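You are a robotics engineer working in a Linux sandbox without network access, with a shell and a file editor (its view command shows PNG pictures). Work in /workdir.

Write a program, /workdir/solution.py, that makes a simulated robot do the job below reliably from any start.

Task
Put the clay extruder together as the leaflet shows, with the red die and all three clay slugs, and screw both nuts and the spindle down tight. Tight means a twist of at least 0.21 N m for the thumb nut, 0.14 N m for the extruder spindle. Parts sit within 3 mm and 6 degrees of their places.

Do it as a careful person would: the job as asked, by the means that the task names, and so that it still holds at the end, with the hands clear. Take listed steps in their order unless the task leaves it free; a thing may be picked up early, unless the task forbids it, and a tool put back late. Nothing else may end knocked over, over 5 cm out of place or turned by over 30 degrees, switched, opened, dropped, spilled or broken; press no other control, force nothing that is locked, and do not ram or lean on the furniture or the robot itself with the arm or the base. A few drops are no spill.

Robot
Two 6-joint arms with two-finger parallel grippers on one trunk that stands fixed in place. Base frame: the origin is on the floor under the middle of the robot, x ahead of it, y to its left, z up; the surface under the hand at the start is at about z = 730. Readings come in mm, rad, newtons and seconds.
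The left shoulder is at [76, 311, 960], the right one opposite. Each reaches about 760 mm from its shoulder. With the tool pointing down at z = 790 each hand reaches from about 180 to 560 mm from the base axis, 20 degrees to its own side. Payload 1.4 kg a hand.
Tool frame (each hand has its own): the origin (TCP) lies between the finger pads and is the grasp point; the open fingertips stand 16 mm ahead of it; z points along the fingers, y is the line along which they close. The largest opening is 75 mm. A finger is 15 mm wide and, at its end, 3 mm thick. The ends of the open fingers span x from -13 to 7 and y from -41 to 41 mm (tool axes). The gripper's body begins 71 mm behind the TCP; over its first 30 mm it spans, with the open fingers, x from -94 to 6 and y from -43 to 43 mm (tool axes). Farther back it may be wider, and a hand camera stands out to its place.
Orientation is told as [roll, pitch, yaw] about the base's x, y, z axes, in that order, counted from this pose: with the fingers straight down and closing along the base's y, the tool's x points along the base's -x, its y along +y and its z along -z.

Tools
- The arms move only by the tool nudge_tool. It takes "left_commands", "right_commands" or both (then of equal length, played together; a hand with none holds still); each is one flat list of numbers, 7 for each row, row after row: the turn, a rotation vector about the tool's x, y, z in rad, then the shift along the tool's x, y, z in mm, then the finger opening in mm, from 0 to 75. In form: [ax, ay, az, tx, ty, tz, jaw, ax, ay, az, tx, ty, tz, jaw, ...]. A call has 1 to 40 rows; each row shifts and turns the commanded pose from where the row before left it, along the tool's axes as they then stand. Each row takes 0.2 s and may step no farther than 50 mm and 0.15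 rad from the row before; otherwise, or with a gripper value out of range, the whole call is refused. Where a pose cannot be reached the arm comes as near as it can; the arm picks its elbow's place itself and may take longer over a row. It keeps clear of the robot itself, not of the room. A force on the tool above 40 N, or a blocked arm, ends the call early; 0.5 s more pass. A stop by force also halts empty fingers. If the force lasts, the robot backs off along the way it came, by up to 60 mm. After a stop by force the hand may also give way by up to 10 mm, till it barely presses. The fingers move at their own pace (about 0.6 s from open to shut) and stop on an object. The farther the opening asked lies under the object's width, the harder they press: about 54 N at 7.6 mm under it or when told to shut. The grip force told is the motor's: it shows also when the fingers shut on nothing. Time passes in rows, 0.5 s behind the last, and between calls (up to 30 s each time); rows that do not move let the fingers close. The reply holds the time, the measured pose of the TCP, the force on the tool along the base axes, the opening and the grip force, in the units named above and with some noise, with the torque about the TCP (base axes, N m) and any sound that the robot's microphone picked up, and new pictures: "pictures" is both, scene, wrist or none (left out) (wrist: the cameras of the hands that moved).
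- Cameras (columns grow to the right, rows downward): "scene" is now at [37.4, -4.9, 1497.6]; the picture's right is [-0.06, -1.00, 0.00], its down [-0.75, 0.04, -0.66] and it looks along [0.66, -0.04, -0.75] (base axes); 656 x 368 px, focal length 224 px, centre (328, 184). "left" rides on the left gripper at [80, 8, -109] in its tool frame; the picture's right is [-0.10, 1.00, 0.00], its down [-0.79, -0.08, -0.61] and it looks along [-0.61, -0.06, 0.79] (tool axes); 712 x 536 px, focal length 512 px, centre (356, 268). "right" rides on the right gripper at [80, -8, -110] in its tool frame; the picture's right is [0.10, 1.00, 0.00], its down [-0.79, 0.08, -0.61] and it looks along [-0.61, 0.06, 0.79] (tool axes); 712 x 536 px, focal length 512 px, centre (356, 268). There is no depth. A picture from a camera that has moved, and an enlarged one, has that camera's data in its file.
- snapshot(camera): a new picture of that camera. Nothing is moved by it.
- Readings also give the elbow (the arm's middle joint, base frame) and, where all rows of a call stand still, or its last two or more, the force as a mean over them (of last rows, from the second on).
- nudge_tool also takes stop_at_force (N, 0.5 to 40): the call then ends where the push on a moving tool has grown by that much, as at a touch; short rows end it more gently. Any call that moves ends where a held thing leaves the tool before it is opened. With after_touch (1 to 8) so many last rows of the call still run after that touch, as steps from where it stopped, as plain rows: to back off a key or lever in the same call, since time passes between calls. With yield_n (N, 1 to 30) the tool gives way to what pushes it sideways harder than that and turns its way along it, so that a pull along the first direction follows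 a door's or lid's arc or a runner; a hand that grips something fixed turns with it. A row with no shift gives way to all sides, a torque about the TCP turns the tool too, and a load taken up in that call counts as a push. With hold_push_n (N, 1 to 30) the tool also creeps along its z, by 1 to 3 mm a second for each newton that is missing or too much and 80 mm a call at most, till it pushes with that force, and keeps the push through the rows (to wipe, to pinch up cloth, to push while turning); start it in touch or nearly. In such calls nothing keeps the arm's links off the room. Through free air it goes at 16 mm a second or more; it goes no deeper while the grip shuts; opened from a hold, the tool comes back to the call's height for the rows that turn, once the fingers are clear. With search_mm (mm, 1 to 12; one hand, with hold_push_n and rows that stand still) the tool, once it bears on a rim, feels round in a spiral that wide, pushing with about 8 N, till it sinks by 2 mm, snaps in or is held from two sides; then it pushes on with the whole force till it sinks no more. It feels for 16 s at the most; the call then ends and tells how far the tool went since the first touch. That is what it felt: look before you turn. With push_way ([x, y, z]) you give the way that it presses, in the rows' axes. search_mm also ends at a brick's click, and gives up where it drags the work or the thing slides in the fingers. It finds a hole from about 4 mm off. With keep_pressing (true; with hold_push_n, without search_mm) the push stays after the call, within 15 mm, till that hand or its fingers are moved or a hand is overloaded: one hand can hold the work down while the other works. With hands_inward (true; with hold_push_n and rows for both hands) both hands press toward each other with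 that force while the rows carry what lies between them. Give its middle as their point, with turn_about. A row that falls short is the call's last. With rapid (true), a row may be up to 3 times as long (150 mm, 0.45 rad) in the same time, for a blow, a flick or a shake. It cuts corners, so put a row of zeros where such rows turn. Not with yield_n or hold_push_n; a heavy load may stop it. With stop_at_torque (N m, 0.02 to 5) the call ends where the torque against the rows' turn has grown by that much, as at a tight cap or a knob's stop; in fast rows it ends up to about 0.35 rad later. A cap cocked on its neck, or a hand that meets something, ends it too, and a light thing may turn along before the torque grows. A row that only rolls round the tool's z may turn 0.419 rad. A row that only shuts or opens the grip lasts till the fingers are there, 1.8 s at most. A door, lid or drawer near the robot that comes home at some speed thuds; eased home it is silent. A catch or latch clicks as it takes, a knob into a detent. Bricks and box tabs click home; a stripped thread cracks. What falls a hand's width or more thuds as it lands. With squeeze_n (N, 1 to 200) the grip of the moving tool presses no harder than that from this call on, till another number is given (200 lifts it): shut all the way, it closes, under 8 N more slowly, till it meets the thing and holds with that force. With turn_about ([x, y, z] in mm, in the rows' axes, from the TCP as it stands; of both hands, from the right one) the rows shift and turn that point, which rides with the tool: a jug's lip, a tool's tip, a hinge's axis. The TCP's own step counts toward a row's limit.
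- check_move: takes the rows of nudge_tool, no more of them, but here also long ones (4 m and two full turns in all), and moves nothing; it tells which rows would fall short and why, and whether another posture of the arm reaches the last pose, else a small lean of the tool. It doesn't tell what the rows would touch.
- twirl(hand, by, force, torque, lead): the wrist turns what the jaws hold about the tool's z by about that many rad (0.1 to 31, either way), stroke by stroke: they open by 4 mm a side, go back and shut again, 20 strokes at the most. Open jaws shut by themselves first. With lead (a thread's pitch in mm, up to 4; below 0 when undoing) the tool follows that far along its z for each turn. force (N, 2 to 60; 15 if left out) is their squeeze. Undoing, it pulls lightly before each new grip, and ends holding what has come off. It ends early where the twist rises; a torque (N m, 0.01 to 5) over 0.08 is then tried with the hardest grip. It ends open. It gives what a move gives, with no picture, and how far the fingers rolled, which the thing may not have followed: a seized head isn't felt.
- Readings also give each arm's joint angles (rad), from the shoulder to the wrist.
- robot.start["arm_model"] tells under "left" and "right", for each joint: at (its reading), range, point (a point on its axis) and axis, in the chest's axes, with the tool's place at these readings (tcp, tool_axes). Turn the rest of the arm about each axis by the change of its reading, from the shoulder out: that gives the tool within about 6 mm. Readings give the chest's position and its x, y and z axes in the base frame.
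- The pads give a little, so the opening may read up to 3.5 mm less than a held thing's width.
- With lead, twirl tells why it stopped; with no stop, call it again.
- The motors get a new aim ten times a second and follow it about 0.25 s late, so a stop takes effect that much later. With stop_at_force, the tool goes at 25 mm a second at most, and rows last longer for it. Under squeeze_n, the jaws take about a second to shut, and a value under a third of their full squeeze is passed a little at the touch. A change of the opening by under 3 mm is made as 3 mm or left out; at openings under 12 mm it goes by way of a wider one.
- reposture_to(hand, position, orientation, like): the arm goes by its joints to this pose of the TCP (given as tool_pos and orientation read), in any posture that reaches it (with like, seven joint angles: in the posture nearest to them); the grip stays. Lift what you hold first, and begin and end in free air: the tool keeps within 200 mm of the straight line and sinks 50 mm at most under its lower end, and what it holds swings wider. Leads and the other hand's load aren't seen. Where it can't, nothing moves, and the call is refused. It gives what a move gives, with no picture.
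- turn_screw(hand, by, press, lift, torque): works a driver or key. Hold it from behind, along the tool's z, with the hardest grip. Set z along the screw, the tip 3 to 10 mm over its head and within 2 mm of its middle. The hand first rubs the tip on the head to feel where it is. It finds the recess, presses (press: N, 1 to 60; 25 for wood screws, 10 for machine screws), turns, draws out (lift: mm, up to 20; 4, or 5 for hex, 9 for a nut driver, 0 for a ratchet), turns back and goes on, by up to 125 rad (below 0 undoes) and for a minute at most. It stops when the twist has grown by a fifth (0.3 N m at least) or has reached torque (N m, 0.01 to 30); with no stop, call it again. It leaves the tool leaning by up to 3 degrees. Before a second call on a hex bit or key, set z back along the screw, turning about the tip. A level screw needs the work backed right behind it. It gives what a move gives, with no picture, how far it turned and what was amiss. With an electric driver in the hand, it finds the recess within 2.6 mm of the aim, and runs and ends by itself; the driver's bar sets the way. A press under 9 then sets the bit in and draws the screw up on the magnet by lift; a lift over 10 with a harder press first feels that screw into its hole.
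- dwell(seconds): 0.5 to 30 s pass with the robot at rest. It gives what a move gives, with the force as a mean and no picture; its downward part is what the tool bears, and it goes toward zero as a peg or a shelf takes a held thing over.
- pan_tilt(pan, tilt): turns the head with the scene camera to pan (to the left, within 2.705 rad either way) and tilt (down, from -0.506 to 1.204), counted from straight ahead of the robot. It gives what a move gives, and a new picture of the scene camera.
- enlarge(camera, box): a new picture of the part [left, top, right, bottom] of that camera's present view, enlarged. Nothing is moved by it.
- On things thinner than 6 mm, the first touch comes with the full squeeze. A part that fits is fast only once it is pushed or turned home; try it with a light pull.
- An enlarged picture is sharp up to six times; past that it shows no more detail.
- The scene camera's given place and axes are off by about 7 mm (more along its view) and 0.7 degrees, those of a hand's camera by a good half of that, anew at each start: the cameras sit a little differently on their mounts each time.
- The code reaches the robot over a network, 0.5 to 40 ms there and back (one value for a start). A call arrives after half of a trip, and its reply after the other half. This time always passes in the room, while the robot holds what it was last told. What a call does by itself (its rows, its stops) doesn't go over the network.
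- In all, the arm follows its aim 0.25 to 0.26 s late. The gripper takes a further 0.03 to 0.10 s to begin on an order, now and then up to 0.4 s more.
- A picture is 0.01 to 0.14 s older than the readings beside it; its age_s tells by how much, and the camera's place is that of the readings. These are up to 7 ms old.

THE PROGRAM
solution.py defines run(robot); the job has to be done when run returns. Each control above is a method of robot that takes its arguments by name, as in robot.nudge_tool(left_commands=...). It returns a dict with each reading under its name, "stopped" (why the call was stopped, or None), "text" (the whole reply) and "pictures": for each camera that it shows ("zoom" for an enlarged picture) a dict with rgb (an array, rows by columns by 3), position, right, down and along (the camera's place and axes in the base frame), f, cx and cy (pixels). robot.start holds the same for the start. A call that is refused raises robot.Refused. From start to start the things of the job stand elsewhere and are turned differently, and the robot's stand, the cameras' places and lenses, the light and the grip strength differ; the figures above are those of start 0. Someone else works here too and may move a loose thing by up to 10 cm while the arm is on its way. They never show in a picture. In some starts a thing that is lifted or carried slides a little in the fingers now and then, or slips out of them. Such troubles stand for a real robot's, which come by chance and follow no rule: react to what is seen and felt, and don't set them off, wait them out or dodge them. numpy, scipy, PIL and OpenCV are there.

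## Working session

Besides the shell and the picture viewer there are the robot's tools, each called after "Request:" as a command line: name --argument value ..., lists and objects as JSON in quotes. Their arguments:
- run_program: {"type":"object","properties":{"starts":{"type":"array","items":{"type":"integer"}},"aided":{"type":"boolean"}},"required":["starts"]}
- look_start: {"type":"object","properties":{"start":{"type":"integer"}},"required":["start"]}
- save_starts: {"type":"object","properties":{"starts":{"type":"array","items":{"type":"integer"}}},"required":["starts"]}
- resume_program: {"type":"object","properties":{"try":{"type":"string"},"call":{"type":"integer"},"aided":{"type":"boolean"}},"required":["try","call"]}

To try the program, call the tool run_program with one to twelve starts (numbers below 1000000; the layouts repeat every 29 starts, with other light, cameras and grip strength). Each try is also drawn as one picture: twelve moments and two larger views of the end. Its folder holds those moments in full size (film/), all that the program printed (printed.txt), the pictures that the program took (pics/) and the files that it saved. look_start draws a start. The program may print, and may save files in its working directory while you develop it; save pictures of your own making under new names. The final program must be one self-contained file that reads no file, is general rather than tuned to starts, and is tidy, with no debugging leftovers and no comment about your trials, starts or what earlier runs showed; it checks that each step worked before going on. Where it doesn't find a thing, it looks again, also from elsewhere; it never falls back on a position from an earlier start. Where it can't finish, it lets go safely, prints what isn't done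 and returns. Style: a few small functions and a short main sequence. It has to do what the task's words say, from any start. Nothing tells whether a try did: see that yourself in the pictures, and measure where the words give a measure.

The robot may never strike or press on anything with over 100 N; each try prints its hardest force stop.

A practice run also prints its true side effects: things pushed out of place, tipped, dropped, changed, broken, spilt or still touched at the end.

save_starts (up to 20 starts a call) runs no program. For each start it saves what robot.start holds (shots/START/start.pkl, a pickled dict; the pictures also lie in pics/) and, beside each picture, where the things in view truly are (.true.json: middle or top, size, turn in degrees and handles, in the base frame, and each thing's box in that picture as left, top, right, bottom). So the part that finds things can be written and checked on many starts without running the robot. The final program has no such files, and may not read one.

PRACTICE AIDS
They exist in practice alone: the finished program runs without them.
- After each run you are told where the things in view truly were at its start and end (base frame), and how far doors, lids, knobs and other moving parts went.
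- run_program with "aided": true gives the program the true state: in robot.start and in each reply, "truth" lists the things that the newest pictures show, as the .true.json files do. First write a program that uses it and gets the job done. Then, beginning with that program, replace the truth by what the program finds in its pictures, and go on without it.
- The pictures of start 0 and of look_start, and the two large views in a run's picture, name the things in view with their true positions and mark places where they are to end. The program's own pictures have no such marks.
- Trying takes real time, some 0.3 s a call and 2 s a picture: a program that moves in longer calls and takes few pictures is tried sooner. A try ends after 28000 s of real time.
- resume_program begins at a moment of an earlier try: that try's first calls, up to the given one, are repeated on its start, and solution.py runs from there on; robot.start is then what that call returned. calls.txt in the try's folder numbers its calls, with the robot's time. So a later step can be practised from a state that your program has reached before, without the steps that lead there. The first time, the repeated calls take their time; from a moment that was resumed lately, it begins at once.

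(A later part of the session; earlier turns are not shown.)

```bash
cd /workdir && ls . src dev tools runs && wc -l src/*.py dev/*.py && cat src/geom.py
```

```text
.:
dev
old
pics
runs
shots
solution.py
src
start0
tools

dev:
common.py
exp1.py
exp10.py
exp2.py
exp3.py
exp4.py
exp5.py
exp6.py
exp7.py
exp8.py
exp9.py
feas.py
feas2.py
offline.py

runs:
003_start0
004_start0
005_start0
006_start0
007_start0
007_start10
007_start14
007_start22
007_start28
007_start7
008_start14
009_start14
010_start14
011_start14
012_start14
013_start14
014_start22
015_start22
016_start22
017_start22
018_start22
019_start22
020_start22
021_start22
022_start22
023_start22
024_start22
025_start22

src:
arm.py
calib.py
geom.py
job.py
kin.py
plan.py
screw.py
vision.py

tools:
P.pkl
allscenes.py
build.py
cal_0.pkl
cal_14.pkl
calib_data.py
cmd.py
dims.py
dims2.py
dims3.py
dims4.py
dv.py
errmodel.py
errmodel2.py
fingers.py
lg.sh
ls_truth.py
mont.py
  230 src/arm.py
  112 src/calib.py
  272 src/geom.py
  186 src/job.py
   51 src/kin.py
   57 src/plan.py
   95 src/screw.py
  193 src/vision.py
   75 dev/common.py
    8 dev/exp1.py
   22 dev/exp10.py
   15 dev/exp2.py
   22 dev/exp3.py
   21 dev/exp4.py
   24 dev/exp5.py
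   52 dev/exp6.py
   24 dev/exp7.py
   31 dev/exp8.py
   36 dev/exp9.py
   22 dev/feas.py
   21 dev/feas2.py
    8 dev/offline.py
 1577 total
import collections
import functools
import itertools

import cv2
import numpy as np
from scipy.spatial import ConvexHull
from scipy.spatial.transform import Rotation

X, Y, Z = np.eye(3)
DEG = np.pi / 180


class Trouble(Exception):
    """A step did not work."""


# ---------------------------------------------------------------- poses (4 x 4 matrices; mm, rad)

def norm(v):
    return np.linalg.norm(v, axis=-1)


def unit(v):
    return v / np.maximum(norm(v), 1e-9)[..., None]


def rot(vector):
    return Rotation.from_rotvec(np.reshape(vector, (-1, 3))).as_matrix().reshape(np.shape(vector) + (3,))


def rotvec(matrix):
    return Rotation.from_matrix(np.reshape(matrix, (-1, 3, 3))).as_rotvec().reshape(np.shape(matrix)[:-1])


def pose(place=(0, 0, 0), axes=np.eye(3)):
    """One pose, or a stack of them from stacks of places and axes."""
    T = np.zeros(np.broadcast_shapes(np.shape(place)[:-1], np.shape(axes)[:-2]) + (4, 4))
    T[..., :3, :3], T[..., :3, 3], T[..., 3, 3] = axes, place, 1
    return T


def inv(T):
    return np.linalg.inv(T)


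def apply(T, points):
    if T.ndim == 2:
        return np.asarray(points) @ T[:3, :3].T + T[:3, 3]
    return points @ T[..., :3, :3].swapaxes(-1, -2) + T[..., None, :3, 3]


def shifted(T, by):
    return pose(by) @ T


def motion(step, pivot=np.zeros(3)):
    """The motion that turns by step[3:] about the pivot and shifts by step[:3]."""
    R = rot(step[..., 3:])
    return pose(pivot + step[..., :3] - R @ pivot, R)


def gap(A, B):
    """The shift and the turn that take pose A to pose B."""
    return np.concatenate([B[..., :3, 3] - A[..., :3, 3], rotvec(B[..., :3, :3] @ A[..., :3, :3].swapaxes(-1, -2))], -1)


def between(A, B, share):
    return motion(np.multiply.outer(share, gap(A, B)), A[:3, 3]) @ A


def swing(a, b):
    """The shortest turn that takes direction a to direction b."""
    return rot(unit(np.cross(a, b)) * np.arccos(np.clip(unit(a) @ unit(b), -1, 1)))


def turn(axis, angle, place=(0, 0, 0)):
    return pose(place, rot(np.multiply.outer(angle, axis)))


def tilt(T):
    return np.arccos(np.clip(T[2, 2], -1, 1))


def heading(v):
    return np.arctan2(v[..., 1], v[..., 0])


# ---------------------------------------------------------------- shapes

class Solid:
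    """An upright box (size is a pair) or cylinder (size is its diameter), with bevels, bores or six flutes."""

    def __init__(self, size, low, high, x=0.0, bevel=(0, 0), bore=0.0, mouth=0.0, bores_at=(0.0,), flutes=0.0):
        self.half, self.low, self.high, self.x, self.flutes = np.array(size) / 2, low, high, x, flutes
        self.bevel, self.bore, self.mouth, self.bores_at = bevel, bore / 2, mouth, bores_at if bore else ()

    def distance(self, p):
        x, y = p[..., 0] - self.x, p[..., 1]
        side = np.maximum(abs(x) - self.half[0], abs(y) - self.half[1]) if self.half.ndim else np.hypot(x, y) - self.half
        if self.flutes:
            side = side + self.flutes * np.sin(3 * np.arctan2(y, x)) ** 2
        below, above = self.low - p[..., 2], p[..., 2] - self.high
        d = np.maximum(np.maximum(side, below), above)
        d = np.maximum(d, (side + np.maximum(below + self.bevel[0], above + self.bevel[1])) * 0.7071)
        for at in self.bores_at:
            inside = self.bore - np.hypot(x - at, y)
            d = np.maximum(d, np.maximum(inside, (inside + self.mouth + above) * 0.7071))
        return d

    def ring(self, half, at, inset, z):
        if np.ndim(half):
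            corners = (half - inset) * [[1, 1], [-1, 1], [-1, -1], [1, -1]]
        else:
            a = np.linspace(0, 2 * np.pi, 48 if half > 9 else 24, endpoint=False)[:, None]
            corners = (half - inset - self.flutes * np.sin(3 * a) ** 2) * np.c_[np.cos(a), np.sin(a)]
        return np.insert(corners + [self.x + at, 0], 2, z, axis=1)

    def edges(self):
        """For each edge: its two ends and the normals of the two faces that meet there."""
        under, over = self.bevel
        walls = [(self.half, 0, 1, [(under, self.low), (0, self.low + under), (0, self.high - over), (over, self.high)])]
        walls += [(self.bore, at, -1, [(-self.mouth, self.high), (0, self.high - self.mouth), (0, self.low)]) for at in self.bores_at]
        rows = []
        for half, at, way, profile in walls:
            rings = np.array([self.ring(half, at, inset, z) for inset, z in dict.fromkeys(profile)])
            after = np.roll(rings, -1, axis=1)
            faces = unit(np.cross(after[:-1] - rings[:-1], rings[1:] - rings[:-1]))
            lid = np.broadcast_to(way * Z, rings[:1].shape)
            rows.append(np.stack([rings, after, np.r_[-lid, faces], np.r_[faces, lid]], 2))
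            if way > 0:
                rows.append(np.stack([rings[:-1], rings[1:], np.roll(faces, 1, axis=1), faces], 2))
        return np.concatenate([r.reshape(-1, 4, 3) for r in rows])


class Hull:
    """The convex solid round some corner points."""

    def __init__(self, corners):
        self.hull = ConvexHull(corners)
        self.planes = np.unique(self.hull.equations.round(5), axis=0)

    def distance(self, p):
        return (p @ self.planes[:, :3].T + self.planes[:, 3]).max(-1)

    def edges(self):
        h = self.hull
        return np.array([[*h.points[np.delete(h.simplices[i], k)], h.equations[i, :3], h.equations[j, :3]]
                         for i, around in enumerate(h.neighbors) for k, j in enumerate(around)
                         if i < j and h.equations[i, :3] @ h.equations[j, :3] < 0.9999])


class Shape:
    """Solids joined into one body, with sample points along its edges."""

    def __init__(self, *solids, spacing=3.0, shaded=0.0):
        """Edges lower than shaded drown in the shadow of a body that stands on something."""
        self.solids, self.shaded = solids, shaded
        edges = np.concatenate([s.edges() for s in solids])
        length = norm(edges[:, 1] - edges[:, 0])
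        count = np.maximum(np.round(length / spacing).astype(int), 1)
        along = np.concatenate([(np.arange(n) + 0.5) / n for n in count])[:, None]
        a, b, face1, face2 = np.repeat(edges, count, axis=0).transpose(1, 0, 2)
        points = a + along * (b - a)
        bare = np.minimum(self.distance(points + 0.4 * face1 - 0.1 * face2),
                          self.distance(points + 0.4 * face2 - 0.1 * face1)) > 0
        self.points, self.tangents, self.face1, self.face2, self.lengths = (
            v[bare] for v in (points, unit(b - a), face1, face2, np.repeat(length / count, count)))
        self.sharp = (self.face1 * self.face2).sum(1) < 0.3
        self.middle = (points.min(0) + points.max(0)) / 2
        self.radius = norm(points - self.middle).max()
        self.spacing = spacing

    def balls(self):
        """Centres and radii of balls that fill the body out to its edges."""
        step = 2 * self.spacing
        rim = self.points[np.unique(np.round(self.points / step), axis=0, return_index=True)[1]]
        grid = np.stack(np.meshgrid(*map(np.arange, self.points.min(0), self.points.max(0), [step / 2] * 3)), -1).reshape(-1, 3)
        depth = -self.distance(grid)
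        inner, free = [], depth > 0
        while free.any():
            inner.append(np.argmax(depth * free))
            free &= norm(grid - grid[inner[-1]]) > max(0.8 * depth[inner[-1]], step)
        return np.r_[rim, grid[inner]], np.r_[np.zeros(len(rim)), depth[inner]]

    def distance(self, p):
        return np.min([s.distance(p) for s in self.solids], axis=0)

    def hides(self, points, eye, depth=0.15):
        """Which points lie behind this body as seen from the eye (all in its own axes)."""
        ray = unit(eye - points)
        nearest = ((self.middle - points) * ray).sum(1)
        miss = norm(points + nearest[:, None] * ray - self.middle)
        t, end = np.maximum(nearest - self.radius, 0), np.minimum(nearest + self.radius, norm(eye - points) - 20)
        hidden = np.zeros(len(points), bool)
        live = np.flatnonzero((miss < self.radius) & (t < end))
        while len(live):
            d = self.distance(points[live] + t[live, None] * ray[live])
            hidden[live] = d < -depth
            t[live] += np.maximum(d, 1.0)
            live = live[~hidden[live] & (t[live] < end[live])]
        return hidden


class Thing:
    """A shape at a pose."""

    def __init__(self, kind, T, shape=None, resting=True):
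        self.kind, self.pose, self.shape, self.resting = kind, T, shape or SHAPES[kind], resting

    def at(self, T):
        return Thing(self.kind, T, self.shape, self.resting)

    @property
    def middle(self):
        return apply(self.pose, self.shape.middle)

    @property
    def points(self):
        return apply(self.pose, self.shape.points)

    def distance(self, points):
        return self.shape.distance(apply(inv(self.pose), points))

    def hides(self, points, eye, depth=0.15):
        back = inv(self.pose)
        return self.shape.hides(apply(back, points), apply(back, eye), depth)


# ---------------------------------------------------------------- the parts and the robot's hand

TABLE_Z = 730.0
BOARD_THICKNESS = 12.0
POST_X = 56.0


def stand_half(side):
    x = side * POST_X
    return [Solid((27, 31), 12, 55.7, x), Solid((16, 25.8), 45.7, 55.7, side * 38), Solid(15, 55.7, 160, x),
            Solid(7.8, 160, 182, x), Solid(6.7, 182, 184, x, bevel=(0, 0.7))]


SHAPES = {
    "board": Shape(Solid((660, 220), 0, BOARD_THICKNESS), spacing=8, shaded=1),
    "table": Shape(Solid((900, 1600), -30, 0), spacing=200),
    "leaflet": Shape(Solid((260, 460), 0, 270), spacing=100),
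    "holder": Shape(Solid(44, 0, 34, bore=13.5, mouth=1.5), shaded=1),
    "stand": Shape(Solid((155.6, 103.4), 0, 12), Solid(70, 45, 53, bore=33.8), Solid(70, 53, 57, bore=47, mouth=1),
                   *stand_half(-1), *stand_half(1), shaded=3),
    "die": Shape(Solid(46, 0, 14, bevel=(1.2, 1.2)), shaded=2),
    "barrel": Shape(Solid(55, 0, 10, bore=47), Solid(55, 10, 84, bore=40, mouth=1.9), shaded=2),
    "slug": Shape(Solid(38, 0, 22, bevel=(1.1, 1.1)), shaded=2),
    "piston": Shape(Solid(39, 0, 10, bevel=(1, 1)), Solid(22, 10, 23, bevel=(0, 1)), shaded=1.5),
    "yoke": Shape(Solid((144, 29.8), 0.2, 13.9, bore=9.3, bores_at=(-POST_X, POST_X)),
                  Solid(26, 13.9, 20, bore=13.2, mouth=1.2), shaded=1),
    "nut": Shape(Solid(19.6, 0, 4.7), Solid(29.7, 4.7, 19, bevel=(0.9, 1.8)), shaded=4),
    "spindle": Shape(Solid(9.9, 0, 15, bevel=(1, 0)), Solid(11.9, 15, 85.5), Solid(45.7, 85.5, 101, bevel=(0.7, 3), flutes=2.75)),
}

FINGER_SECTIONS = [(15.5, -6.5, 3), (-12.6, -28.5, 7.4), (-36, -52, 17), (-45, -68, 21), (-51, -88, 24), (-60, -88, 24)]  # z, far x, thickness


def finger(side):
    return Shape(*(Hull([(x, side * y, z) for z, far, thick in pair for x in (far, 7.2) for y in (0, thick)])
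                   for pair in zip(FINGER_SECTIONS, FINGER_SECTIONS[1:])), spacing=5)


FINGERS = {side: finger(side) for side in (-1, 1)}
PALM = Shape(Solid((101, 86), -88, -62, -43.5), Solid((24, 30), -108, -88, -82), Solid(60, -170, -88, -44), spacing=6)
CAMERA = Shape(Hull(apply(turn(Y, -38 * DEG, (86, 0, -117)), list(itertools.product((-10, 10), (-19, 19), (-10, 10))))),
               Solid((90, 26), -122, -112, 30), spacing=4)
```

```bash
cd /workdir && cat src/kin.py src/vision.py
```

```text
from geom import *


# ---------------------------------------------------------------- the arm's kinematics

DOWN = np.diag([-1.0, 1.0, -1.0])
JOINT_LOW = np.array([-2.583, -1.536, 0.30, -1.536, 0.035, -2.059])
JOINT_HIGH = np.array([3.019, 2.059, 3.054, 1.536, 3.107, 2.059])
WRIST_TO_TOOL = pose((-44, 0, -166.3), DOWN)
UPPER_ARM = Shape(Solid((76, 76), -70, 305), spacing=10)
FOREARM = Shape(Hull([(x, y, z + rise) for x, rise in ((-40, 0), (60, 55), (280, 60)) for y in (-40, 40) for z in (-38, 38)]), spacing=10)
WRIST = Shape(Solid((70, 70), -110, 30), Solid((60, 64), -106, -42, 55), spacing=8)
TRUNK = Thing("robot", np.eye(4), Shape(Solid((330, 840), 600, 1000), spacing=100))


def shoulder(side):
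    return np.array([60.0, 300.0 * side, 960.0])


def links(side, q):
    """The poses of upper arm, forearm, wrist and tool at these joint angles."""
    q = np.moveaxis(q, -1, 0)
    upper = turn(Z, q[0], shoulder(side)) @ turn(Y, q[1], (20, 0, 0))
    fore = upper @ turn(Y, q[2] - np.pi / 2, (0, 0, 264))
    wrist = fore @ turn(Y, q[3] - np.pi / 2, (245, 0, 60))
    return upper, fore, wrist, wrist @ turn(X, np.pi / 2 - q[4], (0, 0, -74)) @ turn(Z, -q[5]) @ WRIST_TO_TOOL


def joints_for(side, tool):
    """The joint angles for a tool pose; out of reach, the elbow's angle falls below its limit."""
    hand = tool @ inv(WRIST_TO_TOOL)
    x, y, z = np.moveaxis(hand[..., :3, 3] - shoulder(side), -1, 0)
    swivel = np.arctan2(y, x)
    M = turn(Z, -swivel) @ hand
    pitch = np.arctan2(M[..., 0, 2], M[..., 2, 2])
    out, up = np.hypot(x, y) - 20 + 74 * np.sin(pitch), z + 74 * np.cos(pitch)
    span, upper, fore = np.hypot(out, up), 264, np.hypot(245, 60)
    lift = np.arctan2(out, up) - np.arccos(np.clip((upper ** 2 + span ** 2 - fore ** 2) / (2 * upper * span), -1, 1))
    elbow = np.arctan2(60, 245) + np.arccos(np.clip((span ** 2 - upper ** 2 - fore ** 2) / (2 * upper * fore), -1, 1))
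    return np.stack([swivel, lift, elbow, pitch + np.pi - lift - elbow, np.arccos(np.clip(-M[..., 1, 2], -1, 1)),
                     -np.arctan2(M[..., 1, 0], M[..., 1, 1])], -1)


def joint_room(q):
    """How far the joints are from their limits (rad); the elbow needs more, as the arm goes weak when stretched."""
    return np.minimum((q - JOINT_LOW) * [1, 1, 0.4, 1, 1, 1], JOINT_HIGH - q).min(-1)


def hand_parts(tool, opening):
    """The shapes of a hand, with their poses."""
    return [(FINGERS[side], tool @ pose((0, side * opening / 2, 0))) for side in (-1, 1)] + [(PALM, tool), (CAMERA, tool)]
from geom import *


# ---------------------------------------------------------------- fitting shapes to pictures

OPPONENTS = np.array([[1 / 3, 1.6, -1], [1 / 3, 0, 2], [1 / 3, -1.6, -1]], np.float32)  # RGB to light, red-blue, green-purple
Fit = collections.namedtuple("Fit", "move score firmness")


class Sight:
    """A camera with the lens of a picture, at a pose, with the robot's parts that may stand in its view."""

    def __init__(self, picture, T, blockers):
        self.f, self.centre = picture["f"], np.array([picture["cx"], picture["cy"]]) - 0.5
        self.size, self.pose, self.blockers = np.array(picture["rgb"].shape[1::-1]), T, blockers

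    @property
    def eye(self):
        return self.pose[:3, 3]

    def project(self, points):
        q = apply(inv(self.pose), points)
        return self.f * q[..., :2] / np.maximum(q[..., 2:], 1) + self.centre

    def frames(self, points, border=3):
        pixels = self.project(points)
        return ((pixels >= border) & (pixels < self.size - border)).all(-1)

    def box(self, points, margin):
        """The part of the picture that holds the points, with a margin in mm."""
        pixels, margin = self.project(points), margin * self.f / norm(points.mean(0) - self.eye)
        low = np.clip(pixels.min(0) - margin, 0, self.size - 40)
        return [int(v) for v in (*low, *np.clip(pixels.max(0) + margin, low + 40, self.size))]

    def move(self, by):
        self.pose, self.blockers = by @ self.pose, [t.at(by @ t.pose) for t in self.blockers]


class View(Sight):
    """A picture, with the head or arm that took it and how that stood."""

    def __init__(self, picture, owner, stance, blockers):
        super().__init__(picture, owner.camera_at(stance, owner.errors), blockers)
        self.owner, self.stance, self.edge_maps = owner, stance, {}
        self.smooth = cv2.GaussianBlur(picture["rgb"].astype(np.float32) + 14, (0, 0), 0.8)
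        self.colours = np.log(self.smooth) @ OPPONENTS

    def edge_map(self, blur):
        """Each pixel's edge strength (0 to 1), as a vector at twice the angle of the edge's normal."""
        if blur not in self.edge_maps:
            image = cv2.GaussianBlur(self.colours, (0, 0), 0.5 * blur)
            gx, gy = (cv2.Sobel(image, cv2.CV_32F, *d) * (0.09 * blur) for d in ((1, 0), (0, 1)))
            xx, xy, yy = ((a * b) @ np.ones(3, np.float32) for a, b in ((gx, gx), (gx, gy), (gy, gy)))
            field = np.dstack([xx - yy, 2 * xy]) / (xx + yy + 0.001)[..., None]
            self.edge_maps[blur] = cv2.GaussianBlur(field, (0, 0), 0.6 * blur)
        return self.edge_maps[blur]


def told_pose(picture):
    return pose(picture["position"], rot(rotvec(np.c_[picture["right"], picture["down"], picture["along"]])))


def lookup(image, pixels, border=cv2.BORDER_CONSTANT):
    return cv2.remap(image, pixels.astype(np.float32), None, cv2.INTER_LINEAR, borderMode=border)


def unhidden(points, eye, things, depth=0.15):
    seen = np.ones(len(points), bool)
    for thing in things:
        seen[seen] = ~thing.hides(points[seen], eye, depth)
    return seen


def outline(thing, eye):
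    """The edges of a thing that face the eye: points, directions and weights."""
    shape, T = thing.shape, thing.pose
    sight = apply(inv(T), eye) - shape.points
    front1, front2 = (sight * shape.face1).sum(1) > 0, (sight * shape.face2).sum(1) > 0
    weights = shape.lengths * np.where(front1 != front2, 1.0, 0.4 * (front1 & shape.sharp))
    if thing.resting:
        weights = weights * np.where(shape.points[:, 2] < shape.shaded, 0.1, 1.0)
    i = np.flatnonzero(weights)
    return apply(T, shape.points[i]), shape.tangents[i] @ T[:3, :3].T, weights[i]


def visible_edges(view, things, others):
    points, tangents, weights = (np.concatenate(v) for v in zip(*(outline(t, view.eye) for t in things)))
    seen = view.frames(points)
    seen[seen] = unhidden(points[seen], view.eye, things)
    seen[seen] = unhidden(points[seen], view.eye, others)
    seen[seen] = unhidden(points[seen], view.eye, view.blockers, depth=-0.1)
    return points[seen], tangents[seen], weights[seen]


def edge_normals(view, points, tangents):
    along = unit(view.project(points + 0.5 * tangents) - view.project(points))
    return np.stack([-along[..., 1], along[..., 0]], -1)


def edge_support(view, points, normals, blur):
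    """For stacks of edge points: how strong an edge of the right direction the picture has at each."""
    doubled = np.stack([normals[..., 0] ** 2 - normals[..., 1] ** 2, 2 * normals[..., 0] * normals[..., 1]], -1)
    return (lookup(view.edge_map(blur), view.project(points)) * doubled).sum(-1)


def nearest_edges(view, points, normals, reach):
    """How far along its normal each point's best edge lies (pixels), and how clear that edge is (0 to 1)."""
    steps = np.arange(-reach - 1, reach + 1.01, 0.5)
    across = view.project(points)[:, None] + steps[:, None] * normals[:, None]
    along = normals[:, None, ::-1] * [1.5, -1.5]
    profile = sum(lookup(view.smooth, across + k * along, cv2.BORDER_REPLICATE) for k in (-1, 0, 1)) / 3
    rise = profile[:, 2:] - profile[:, :-2]
    contrast, slope = norm(rise / profile[:, 1:-1] @ OPPONENTS), norm(rise @ OPPONENTS)
    before, here, after = slope[:, :-2], slope[:, 1:-1], slope[:, 2:]
    merit = ((here >= before) & (here >= after)) * np.sqrt(contrast[:, 1:-1]) * np.exp(-(steps[2:-2] / reach) ** 2)
    best = np.arange(len(points)), merit.argmax(1)
    fine = 0.25 * (before - after)[best] / np.minimum((before - 2 * here + after)[best], -1e-6)
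    return steps[2:-2][best[1]] + np.clip(fine, -0.25, 0.25), np.minimum(contrast[:, 1:-1][best] / 0.05, 1) * (merit[best] > 0)


def rough_guesses(edges, spread, pivot, count=3):
    """A random search for the motions (in units of the spread) that best lay the edges on the pictures."""
    rng, samples, sways = np.random.default_rng(0), [], []
    for view, (points, tangents, weights) in edges:
        i = rng.choice(len(points), 160, p=weights / weights.sum())
        normals = edge_normals(view, points[i], tangents[i])
        samples.append((view, points[i], normals, np.sqrt(weights.sum())))
        sways.append(edge_slopes(view, points[i], normals, pivot) @ spread)
    sways = np.concatenate(sways)
    stiffness = sways.T @ sways / len(sways)
    guesses = rng.normal(size=(4000, 6)) * 1.2
    for blur in [b for b in (10, 6, 6, 4, 4, 2.5, 2.5) if b < 3 + np.sqrt(np.trace(stiffness))]:
        moves = motion(guesses @ spread.T, pivot)
        merit = sum(share * edge_support(view, apply(moves, points), normals, blur).mean(1)
                    for view, points, normals, share in samples) / sum(s[3] for s in samples)
        ranked = guesses[np.argsort(0.004 * (guesses ** 2).sum(1) - merit)[:400]]
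        best = []
        while len(ranked) and len(best) < 25:
            best.append(ranked[0])
            ranked = ranked[(((ranked - ranked[0]) @ stiffness) * (ranked - ranked[0])).sum(1) > (0.4 * blur) ** 2]
        scatter = np.linalg.cholesky(np.linalg.inv(stiffness / (0.3 * blur) ** 2 + 4 * np.eye(6)))
        guesses = np.r_[best, np.repeat(best, 40, axis=0) + rng.normal(size=(40 * len(best), 6)) @ scatter.T]
    return best[:count]


def edge_slopes(view, points, normals, pivot):
    """Pixels that each edge point moves along its normal, for each mm and rad of a motion."""
    q = apply(inv(view.pose), points)
    slope = np.c_[normals, -(normals * q[:, :2]).sum(1) / q[:, 2]] * view.f / q[:, 2:] @ view.pose[:3, :3].T
    return np.c_[slope, np.cross(points - pivot, slope)]


def polish(edges, spread, pivot, guess, reaches):
    """Robust least squares on the edges near a guess: the better guess, the share of edges that fit, their firmness."""
    for reach in reaches:
        move, rows = motion(spread @ guess, pivot), []
        for view, (points, tangents, weights) in edges:
            points = apply(move, points)
            normals = edge_normals(view, points, tangents @ move[:3, :3].T)
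            noise = np.hypot(0.45, 0.2 * view.f / norm(points - view.eye))
            offsets, clear = nearest_edges(view, points, normals, np.ceil(reach * noise.mean()))
            rows.append((edge_slopes(view, points, normals, pivot) / noise[:, None], offsets / noise, clear, weights))
        plain, offsets, clear, weights = (np.concatenate(v) for v in zip(*rows))
        slopes, step = plain @ spread, np.zeros(6)
        for _ in range(4):
            trust = weights / 10 * clear / (1 + ((offsets - slopes @ step) / (0.4 * reach)) ** 2) ** 2
            step = np.linalg.solve(slopes.T @ (slopes * trust[:, None]) + np.eye(6), slopes.T @ (trust * offsets) - guess)
        guess = guess + step
    score = np.average(clear * np.exp(-0.25 * (offsets - slopes @ step) ** 2), weights=weights)
    return guess, score, plain.T @ (plain * trust[:, None])


def fit(views, things, spread, others=(), pivot=None, edges_of=visible_edges):
    """Finds the motion that lays the things' edges on the pictures. The spread's six columns are likely motions."""
    pivot = things[0].middle if pivot is None else pivot

    def edges_at(guess):
        move = motion(spread @ guess, pivot)
        found = [(v, edges_of(v, [t.at(move @ t.pose) for t in things], others)) for v in views]
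        return [(v, (apply(inv(move), p), d @ move[:3, :3], w)) for v, (p, d, w) in found if w.sum() > 15]

    edges = edges_at(np.zeros(6))
    if not edges:
        return Fit(np.eye(4), 0.0, np.zeros((6, 6)))
    tries = [polish(edges, spread, pivot, guess, (6, 4)) for guess in [np.zeros(6)] + rough_guesses(edges, spread, pivot)]
    guess = max(tries, key=lambda t: t[1] - 0.004 * t[0] @ t[0])[0]
    guess, score, firmness = polish(edges_at(guess) or edges, spread, pivot, guess, (5, 4, 3, 3))
    return Fit(motion(spread @ guess, pivot), score, firmness)


def spread_of(shift, turn, axes=np.eye(3)):
    """A spread from mm along and degrees about the given axes."""
    return np.kron(np.eye(2), axes) * np.r_[np.broadcast_to(shift, 3), np.broadcast_to(turn, 3) * DEG]
```

```bash
cd /workdir && cat src/arm.py src/calib.py
```

```text
from kin import *
from vision import *


# ---------------------------------------------------------------- the robot and what it knows of the room

OPEN = 75.0
TRAVEL = np.array([450.0, 450, 350, 220, 220, 130])  # about how far the hand moves for a rad of each joint


class World:
    """The robot's newest readings and the things around it."""

    def __init__(self, robot):
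        self.robot, self.readings, self.things = robot, robot.start, []
        self.rng = np.random.default_rng(0)
        self.head, self.arms = Head(self), [Arm(self, "left", 1), Arm(self, "right", -1)]

    def call(self, control, **arguments):
        reply = getattr(self.robot, control)(**arguments)
        if "left_tool_pos" in reply:
            self.readings = reply
        return reply

    def one(self, kind):
        return next(t for t in self.things if t.kind == kind)

    def robot_parts(self, without=None):
        return [part for arm in self.arms if arm is not without for part in arm.parts(arm.q)]

    def picture(self, camera, box):
        if box:
            return self.call("enlarge", camera=camera, box=box)["pictures"]["zoom"]
        return self.call("snapshot", camera=camera)["pictures"][camera]


def clearance(parts, things, count, enough=60.0):
    """The least gap between the parts (shapes, each with a stack of count poses) and the things."""
    gaps = np.full(count, enough)
    for shape, poses in parts:
        middles = apply(poses, shape.middle[None])[:, 0]
        for thing in things:
            near = np.flatnonzero(thing.distance(middles) - shape.radius < np.where(gaps < -5, -np.inf, gaps))
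            if len(near):
                centres, radii = shape.balls
                distance = thing.shape.distance(apply(inv(thing.pose) @ poses[near], centres))
                gaps[near] = np.minimum(gaps[near], (distance - radii).min(1))
    return gaps


class Head:
    """The scene camera."""
    ERRORS = np.r_[7, 7, 9, np.full(3, 0.7 * DEG)]

    def __init__(self, world):
        self.world, self.errors, self.lens = world, np.zeros(6), world.readings["pictures"]["scene"]

    def camera_at(self, told, errors):
        return told @ motion(errors * self.ERRORS)

    def sight(self):
        return Sight(self.lens, self.camera_at(told_pose(self.lens), self.errors), self.world.robot_parts())

    def view(self, points=None, margin=10):
        """A picture of everything, or a close one of some points."""
        picture = self.world.picture("scene", points is not None and self.sight().box(points, margin))
        return View(picture, self, told_pose(picture), self.world.robot_parts())


class Arm:
    """One arm. Its poses are true ones: the errors of its base, joints and hand are allowed for."""
    ERRORS = np.r_[4, 4, 4, np.array([0.7, 1, 0.7, 1, 1, 1, 2, 2, 3]) * DEG, 2, 2, 2, np.full(3, DEG)]

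    def __init__(self, world, name, side):
        self.world, self.name, self.side, self.errors, self.load = world, name, side, np.zeros(18), None
        self.lens, self.jaw, self.aim = world.readings["pictures"][name], min(self.opening, OPEN), self.told
        self.mount = inv(self.told) @ told_pose(self.lens)

    @property
    def other(self):
        return next(arm for arm in self.world.arms if arm is not self)

    @property
    def held(self):
        return self.load.at(self.tool @ self.load.pose)

    def reading(self, what):
        return np.array(self.world.readings[f"{self.name}_{what}"], float)

    @property
    def opening(self):
        return float(self.reading("opening"))

    @property
    def told(self):
        return pose(self.reading("tool_pos"), Rotation.from_euler("xyz", self.reading("orientation")).as_matrix() @ DOWN)

    @property
    def q(self):
        return joints_for(self.side, self.told)

    @property
    def tool(self):
        return self.links_at(self.q)[3]

    @property
    def aimed(self):
        return self.links_at(joints_for(self.side, self.aim))[3]

    def corrections(self, errors=None):
        e = (self.errors if errors is None else errors) * self.ERRORS
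        return motion(e[..., :6], shoulder(self.side)), e[..., 6:12], motion(e[..., 12:])

    def links_at(self, q, errors=None):
        base, offsets, tip = self.corrections(errors)
        upper, fore, wrist, tool = links(self.side, q + offsets)
        return base @ upper, base @ fore, base @ wrist, base @ tool @ tip

    def joints(self, tool):
        base, offsets, tip = self.corrections()
        return joints_for(self.side, inv(base) @ tool @ inv(tip)) - offsets

    def camera_at(self, q, errors=None):
        return self.links_at(q, errors)[3] @ self.mount

    def parts(self, q):
        *limbs, tool = self.links_at(q)
        return [Thing("robot", T, shape) for shape, T in [*zip((UPPER_ARM, FOREARM, WRIST), limbs), *hand_parts(tool, self.opening)]]

    def sight(self, q):
        return Sight(self.lens, self.camera_at(q), self.parts(q) + self.world.robot_parts(without=self))

    def view(self, points=None, margin=10):
        """A picture of everything, or a close one of some points."""
        picture = self.world.picture(self.name, points is not None and self.sight(self.q).box(points, margin))
        return View(picture, self, self.q, self.world.robot_parts())

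    def clearance(self, q, opening=None, load=None, ignore=(), enough=60.0):
        """For a stack of joint angles: the least gap to the things and to the rest of the robot."""
        upper, fore, wrist, tool = self.links_at(q)
        hand = hand_parts(tool, self.opening if opening is None else opening) + ([(load.shape, tool @ load.pose)] if load else [])
        things = [TRUNK] + [t for t in self.world.things if t not in ignore]
        if self.other not in ignore:
            things += self.other.parts(self.other.q) + ([self.other.held] if self.other.load else [])
        own = [(shape, inv(upper) @ T) for shape, T in hand]
        return np.minimum(clearance(hand + [(WRIST, wrist), (FOREARM, fore)], things, len(q), enough),
                          clearance(own, [Thing("robot", np.eye(4), UPPER_ARM)], len(q), enough))

    def drive(self, path, touching=False, **options):
        """Plays one row for each of these joint angles. Tells whether all rows were played.

        A free hand counts from where it stands, which takes up the sag of the joints; one that touches
        something counts from its last aim, so that its push doesn't pile up."""
        aims = np.r_[[self.aim if touching else self.told], links(self.side, np.asarray(path))[3]]
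        while norm(gap(*aims[:2])[3:]) > 0.149:
            aims = np.insert(aims, 1, between(*aims[:2], 0.5), axis=0)
        steps = inv(aims[:-1]) @ aims[1:]
        rows = np.insert(np.c_[rotvec(steps[:, :3, :3]), steps[:, :3, 3]], 6, self.jaw, axis=1)
        for first in range(0, len(rows), 40):
            reply = self.world.call("nudge_tool", **{f"{self.name}_commands": rows[first:first + 40].ravel().tolist()}, **options)
            if reply["stopped"] or "out of reach" in reply["text"]:
                self.aim = self.told
                return False
        self.aim = aims[-1]
        return True

    def glide(self, target, pace=12.0, touching=False, **options):
        """Goes straight to the target, by pace mm a row."""
        start = self.aimed if touching else self.tool
        step = gap(start, target)
        count = int(max(norm(step[:3]), 200 * norm(step[3:])) / pace) + 1
        path = self.joints(between(start, target, np.arange(1, count + 1) / count))
        if joint_room(path).min() < -0.02:
            raise Trouble("the hand can't get there")
        return self.drive(path, touching, **options)

    def settle(self, target, within=0.6):
        """Takes up what the soft joints have left of a move."""
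        for _ in range(4):
            miss = gap(self.tool, target)
            if max(norm(miss[:3]), 70 * norm(miss[3:])) < within:
                break
            self.glide(target)

    def set_jaw(self, opening, **options):
        self.jaw = float(np.clip(opening, 0, OPEN))
        self.world.call("nudge_tool", **{f"{self.name}_commands": [0.0] * 6 + [self.jaw]}, **options)

    def route(self, goal, margin):
        """Corners of a way to these joint angles that keeps the margin, as far as its ends allow."""
        ends = np.array([self.q, goal])
        end_gaps = self.clearance(ends, load=self.load) - 1

        def advance(a, b):
            """How far the straight way from a to b is free, and whether it is so all along."""
            q = np.linspace(a, b, int(norm((b - a) * TRAVEL) / 12) + 2)
            wanted = np.minimum((end_gaps + 0.1 * norm((q[:, None] - ends) * TRAVEL)).min(1), margin - 1)
            blocked = np.flatnonzero(self.clearance(q[1:], load=self.load, enough=margin) < wanted[1:])
            return (q[max(blocked[0] - 2, 0)], False) if len(blocked) else (b, True)

        def grow(tree, toward):
            branch = min(tree, key=lambda branch: norm((branch[-1] - toward) * TRAVEL))
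            reached, whole = advance(branch[-1], toward)
            tree.append(branch + [reached])
            return whole

        rng, count, trees = self.world.rng, 500, ([[ends[0]]], [[ends[1]]])
        bases = self.links_at(np.linspace(*ends, 5)[rng.choice([0, 0, 1, 2, 3, 4, 4], count)])[3]
        moves = rng.normal([-40, 0, 90], [60, 50, 60], (count, 3)) * rng.uniform(0.2, 1.5, (count, 1))
        vias = self.joints(pose(moves) @ bases @ pose(axes=rot(rng.normal(size=(count, 3)) * 0.2)))
        for turn_, via in enumerate([goal, *vias[joint_room(vias) > 0.05]]):
            grow(trees[turn_ % 2], via)
            if grow(trees[1 - turn_ % 2], trees[turn_ % 2][-1][-1]):
                corners, rest = [ends[0]], trees[0][-1][1:-1] + trees[1][-1][::-1]
                while rest:
                    far = next((i for i in range(len(rest) - 1, 0, -1) if advance(corners[-1], rest[i])[1]), 0)
                    corners, rest = corners + [rest[far]], rest[far + 1:]
                return corners
        raise Trouble("there is no free way for the arm")

    def travel(self, goal, margin=20.0):
        """Goes round the things to these joint angles."""
        corners, path = self.route(goal, margin), []
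        for a, b in zip(corners, corners[1:]):
            tools = links(self.side, np.linspace(a, b, 11))[3]
            steps = gap(tools[:-1], tools[1:])
            count = int(10 * max(norm(steps[:, :3]).max() / 30, norm(steps[:, 3:]).max() / 0.12)) + 1
            path += [*np.linspace(a, b, count + 1)[1:], b]
        if not self.drive(path):
            raise Trouble("the arm was stopped on its way")
from arm import *


# ---------------------------------------------------------------- learning the errors of arms and cameras

FINGER_OUTLINE = np.array([[7.34, 23.08, -50.59], [7.11, 7.39, -12.63], [6.65, 2.74, 15.46], [5.77, 0.16, 15.19],
                           [-6.65, -0.26, 12.93], [-40.87, 1.49, -27.26]])
PLAY = spread_of(0.7, 0.15)  # what no model of the errors tells


def fit_mount(arm, views):
    """Finds where the camera sits on the hand, from the outline of the wide open fingers in its pictures."""
    corners = np.array([(FINGER_OUTLINE + [0, OPEN / 2, 0]) * [1, side, 1] for side in (-1, 1)])
    sides = np.diff(corners, axis=1)[:, :, None].repeat(10, axis=2)
    points = (corners[:, :-1, None] + sides * np.linspace(0.12, 0.88, 10)[:, None]).reshape(-1, 3)
    sides = sides.reshape(-1, 3)
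    for view in views:
        view.pose = arm.mount
    found = fit(views, [Thing("robot", np.eye(4), PALM)], spread_of([3, 2, 5], 0.5, arm.mount[:3, :3]), pivot=arm.mount[:3, 3],
                edges_of=lambda view, hand, _: (apply(hand[0].pose, points), unit(sides), norm(sides) / 5))
    if found.score < 0.4:
        raise Trouble(f"the {arm.name} camera doesn't see its fingers")
    arm.mount = inv(found.move) @ arm.mount


class Calibration:
    """One least-squares problem for the errors of head and arms and for the poses of the stand and the board."""

    def __init__(self, world):
        self.world, self.sightings = world, []
        self.anchors = {thing: (thing.at(thing.pose), spread_of([8, 8, slack], [slack / 2, slack / 2, 2]))
                        for thing, slack in ((world.one("stand"), 1.0), (world.one("board"), 0.1))}
        sizes = {owner: len(owner.errors) for owner in (world.head, *world.arms)} | dict.fromkeys(self.anchors, 6)
        self.slots = {key: slice(end - size, end) for (key, size), end in zip(sizes.items(), np.cumsum(list(sizes.values())))}
        self.x, self.doubt = np.zeros(sum(sizes.values())), np.eye(sum(sizes.values()))

    def anchor_pose(self, thing, x):
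        first, spread = self.anchors[thing]
        return motion(x[..., self.slots[thing]] @ spread.T, first.middle) @ first.pose

    def seen_as(self, owner, stance, thing, x):
        """The middle of an anchor in a camera's axes, for (a stack of) values of the unknowns."""
        return inv(owner.camera_at(stance, x[..., self.slots[owner]])) @ self.anchor_pose(thing, x) @ pose(thing.shape.middle)

    def likely_motions(self, owner, stance, thing):
        """How far off an anchor may appear in a picture."""
        camera = owner.camera_at(stance, owner.errors)
        moves = gap(thing.pose @ pose(thing.shape.middle), camera @ self.seen_as(owner, stance, thing, self.x + self.doubt))
        return np.linalg.cholesky(moves.T @ moves + 2 * PLAY ** 2)

    def add(self, view):
        """Learns from a picture. Tells whether it showed the stand."""
        for thing in self.anchors:
            view.pose = view.owner.camera_at(view.stance, view.owner.errors)
            others = [t for t in self.world.things if t is not thing]
            found = fit([view], [thing], self.likely_motions(view.owner, view.stance, thing), others)
            if found.score < 0.45:
                return thing.kind != "stand"
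            firmness = found.firmness @ inv(np.eye(6) + PLAY ** 2 @ found.firmness) + 1e-6 * np.eye(6)
            measured = found.move @ thing.pose @ pose(thing.shape.middle)
            self.sightings.append((view.owner, view.stance, thing, view.pose, measured, np.linalg.cholesky(firmness)))
            self.solve()
        return True

    def misses(self, x):
        return np.stack([gap(measured, camera @ self.seen_as(owner, stance, thing, x)) @ weight
                         for owner, stance, thing, camera, measured, weight in self.sightings], -2)

    def solve(self):
        count = len(self.x)
        for round_ in range(4):
            misses = self.misses(self.x + 1e-4 * np.eye(count + 1, count, -1))
            misses *= (1 + (round_ > 0) * norm(misses[0]) ** 2 / 20)[:, None] ** -0.5
            slopes = (misses[1:] - misses[0]).reshape(count, -1) * 1e4
            covariance = inv(slopes @ slopes.T + np.eye(count))
            self.x = self.x - covariance @ (slopes @ misses[0].ravel() + self.x)
        self.doubt = np.linalg.cholesky(covariance).T
        for key, slot in self.slots.items():
            if key in self.anchors:
                key.pose = self.anchor_pose(key, self.x)
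            else:
                key.errors = self.x[slot]


def viewpoints(arm, target, near, far, margin, count=1500):
    """Joint angles, drawn at random, at which the hand is clear of things and its camera has the target in view."""
    rng = arm.world.rng
    toward = heading(target - shoulder(arm.side))
    axes = (turn(Z, toward + rng.normal(0, 0.8, count)) @ turn(Y, -rng.uniform(-0.1, 1.4, count))
            @ turn(X, rng.normal(0, 0.15, count)) @ pose(axes=DOWN))
    sight = unit(np.c_[rng.uniform(-0.15, 0.15, count), rng.uniform(-0.25, 0.05, count), np.ones(count)])
    in_tool = apply(arm.mount, sight * rng.uniform(near, far, (count, 1)))
    q = arm.joints(pose(target) @ axes @ pose(-in_tool))
    q = q[joint_room(q) > 0.12]
    return q[arm.clearance(q, OPEN, enough=margin) >= margin]


def calibrate(calibration, arm, pictures=7):
    """Takes pictures of the stand from the postures that the arm is least sure of."""
    stand = arm.world.one("stand")
    choices, views, good = list(viewpoints(arm, stand.middle, 270, 430, 45, 400))[:80], [], 0
    while choices and len(views) < 2 * pictures and good < pictures:
        worth = [np.log(np.diag(calibration.likely_motions(arm, q, stand))).sum() - norm((q - arm.q) * TRAVEL) / 250 for q in choices]
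        arm.travel(choices.pop(np.argmax(worth)), margin=40)
        views.append(arm.view())
        if len(views) == 2:
            fit_mount(arm, views)
            good += calibration.add(views[0])
        if len(views) >= 2:
            good += calibration.add(views[-1])
    if good < pictures - 2:
        raise Trouble(f"the {arm.name} camera doesn't find the stand")
```

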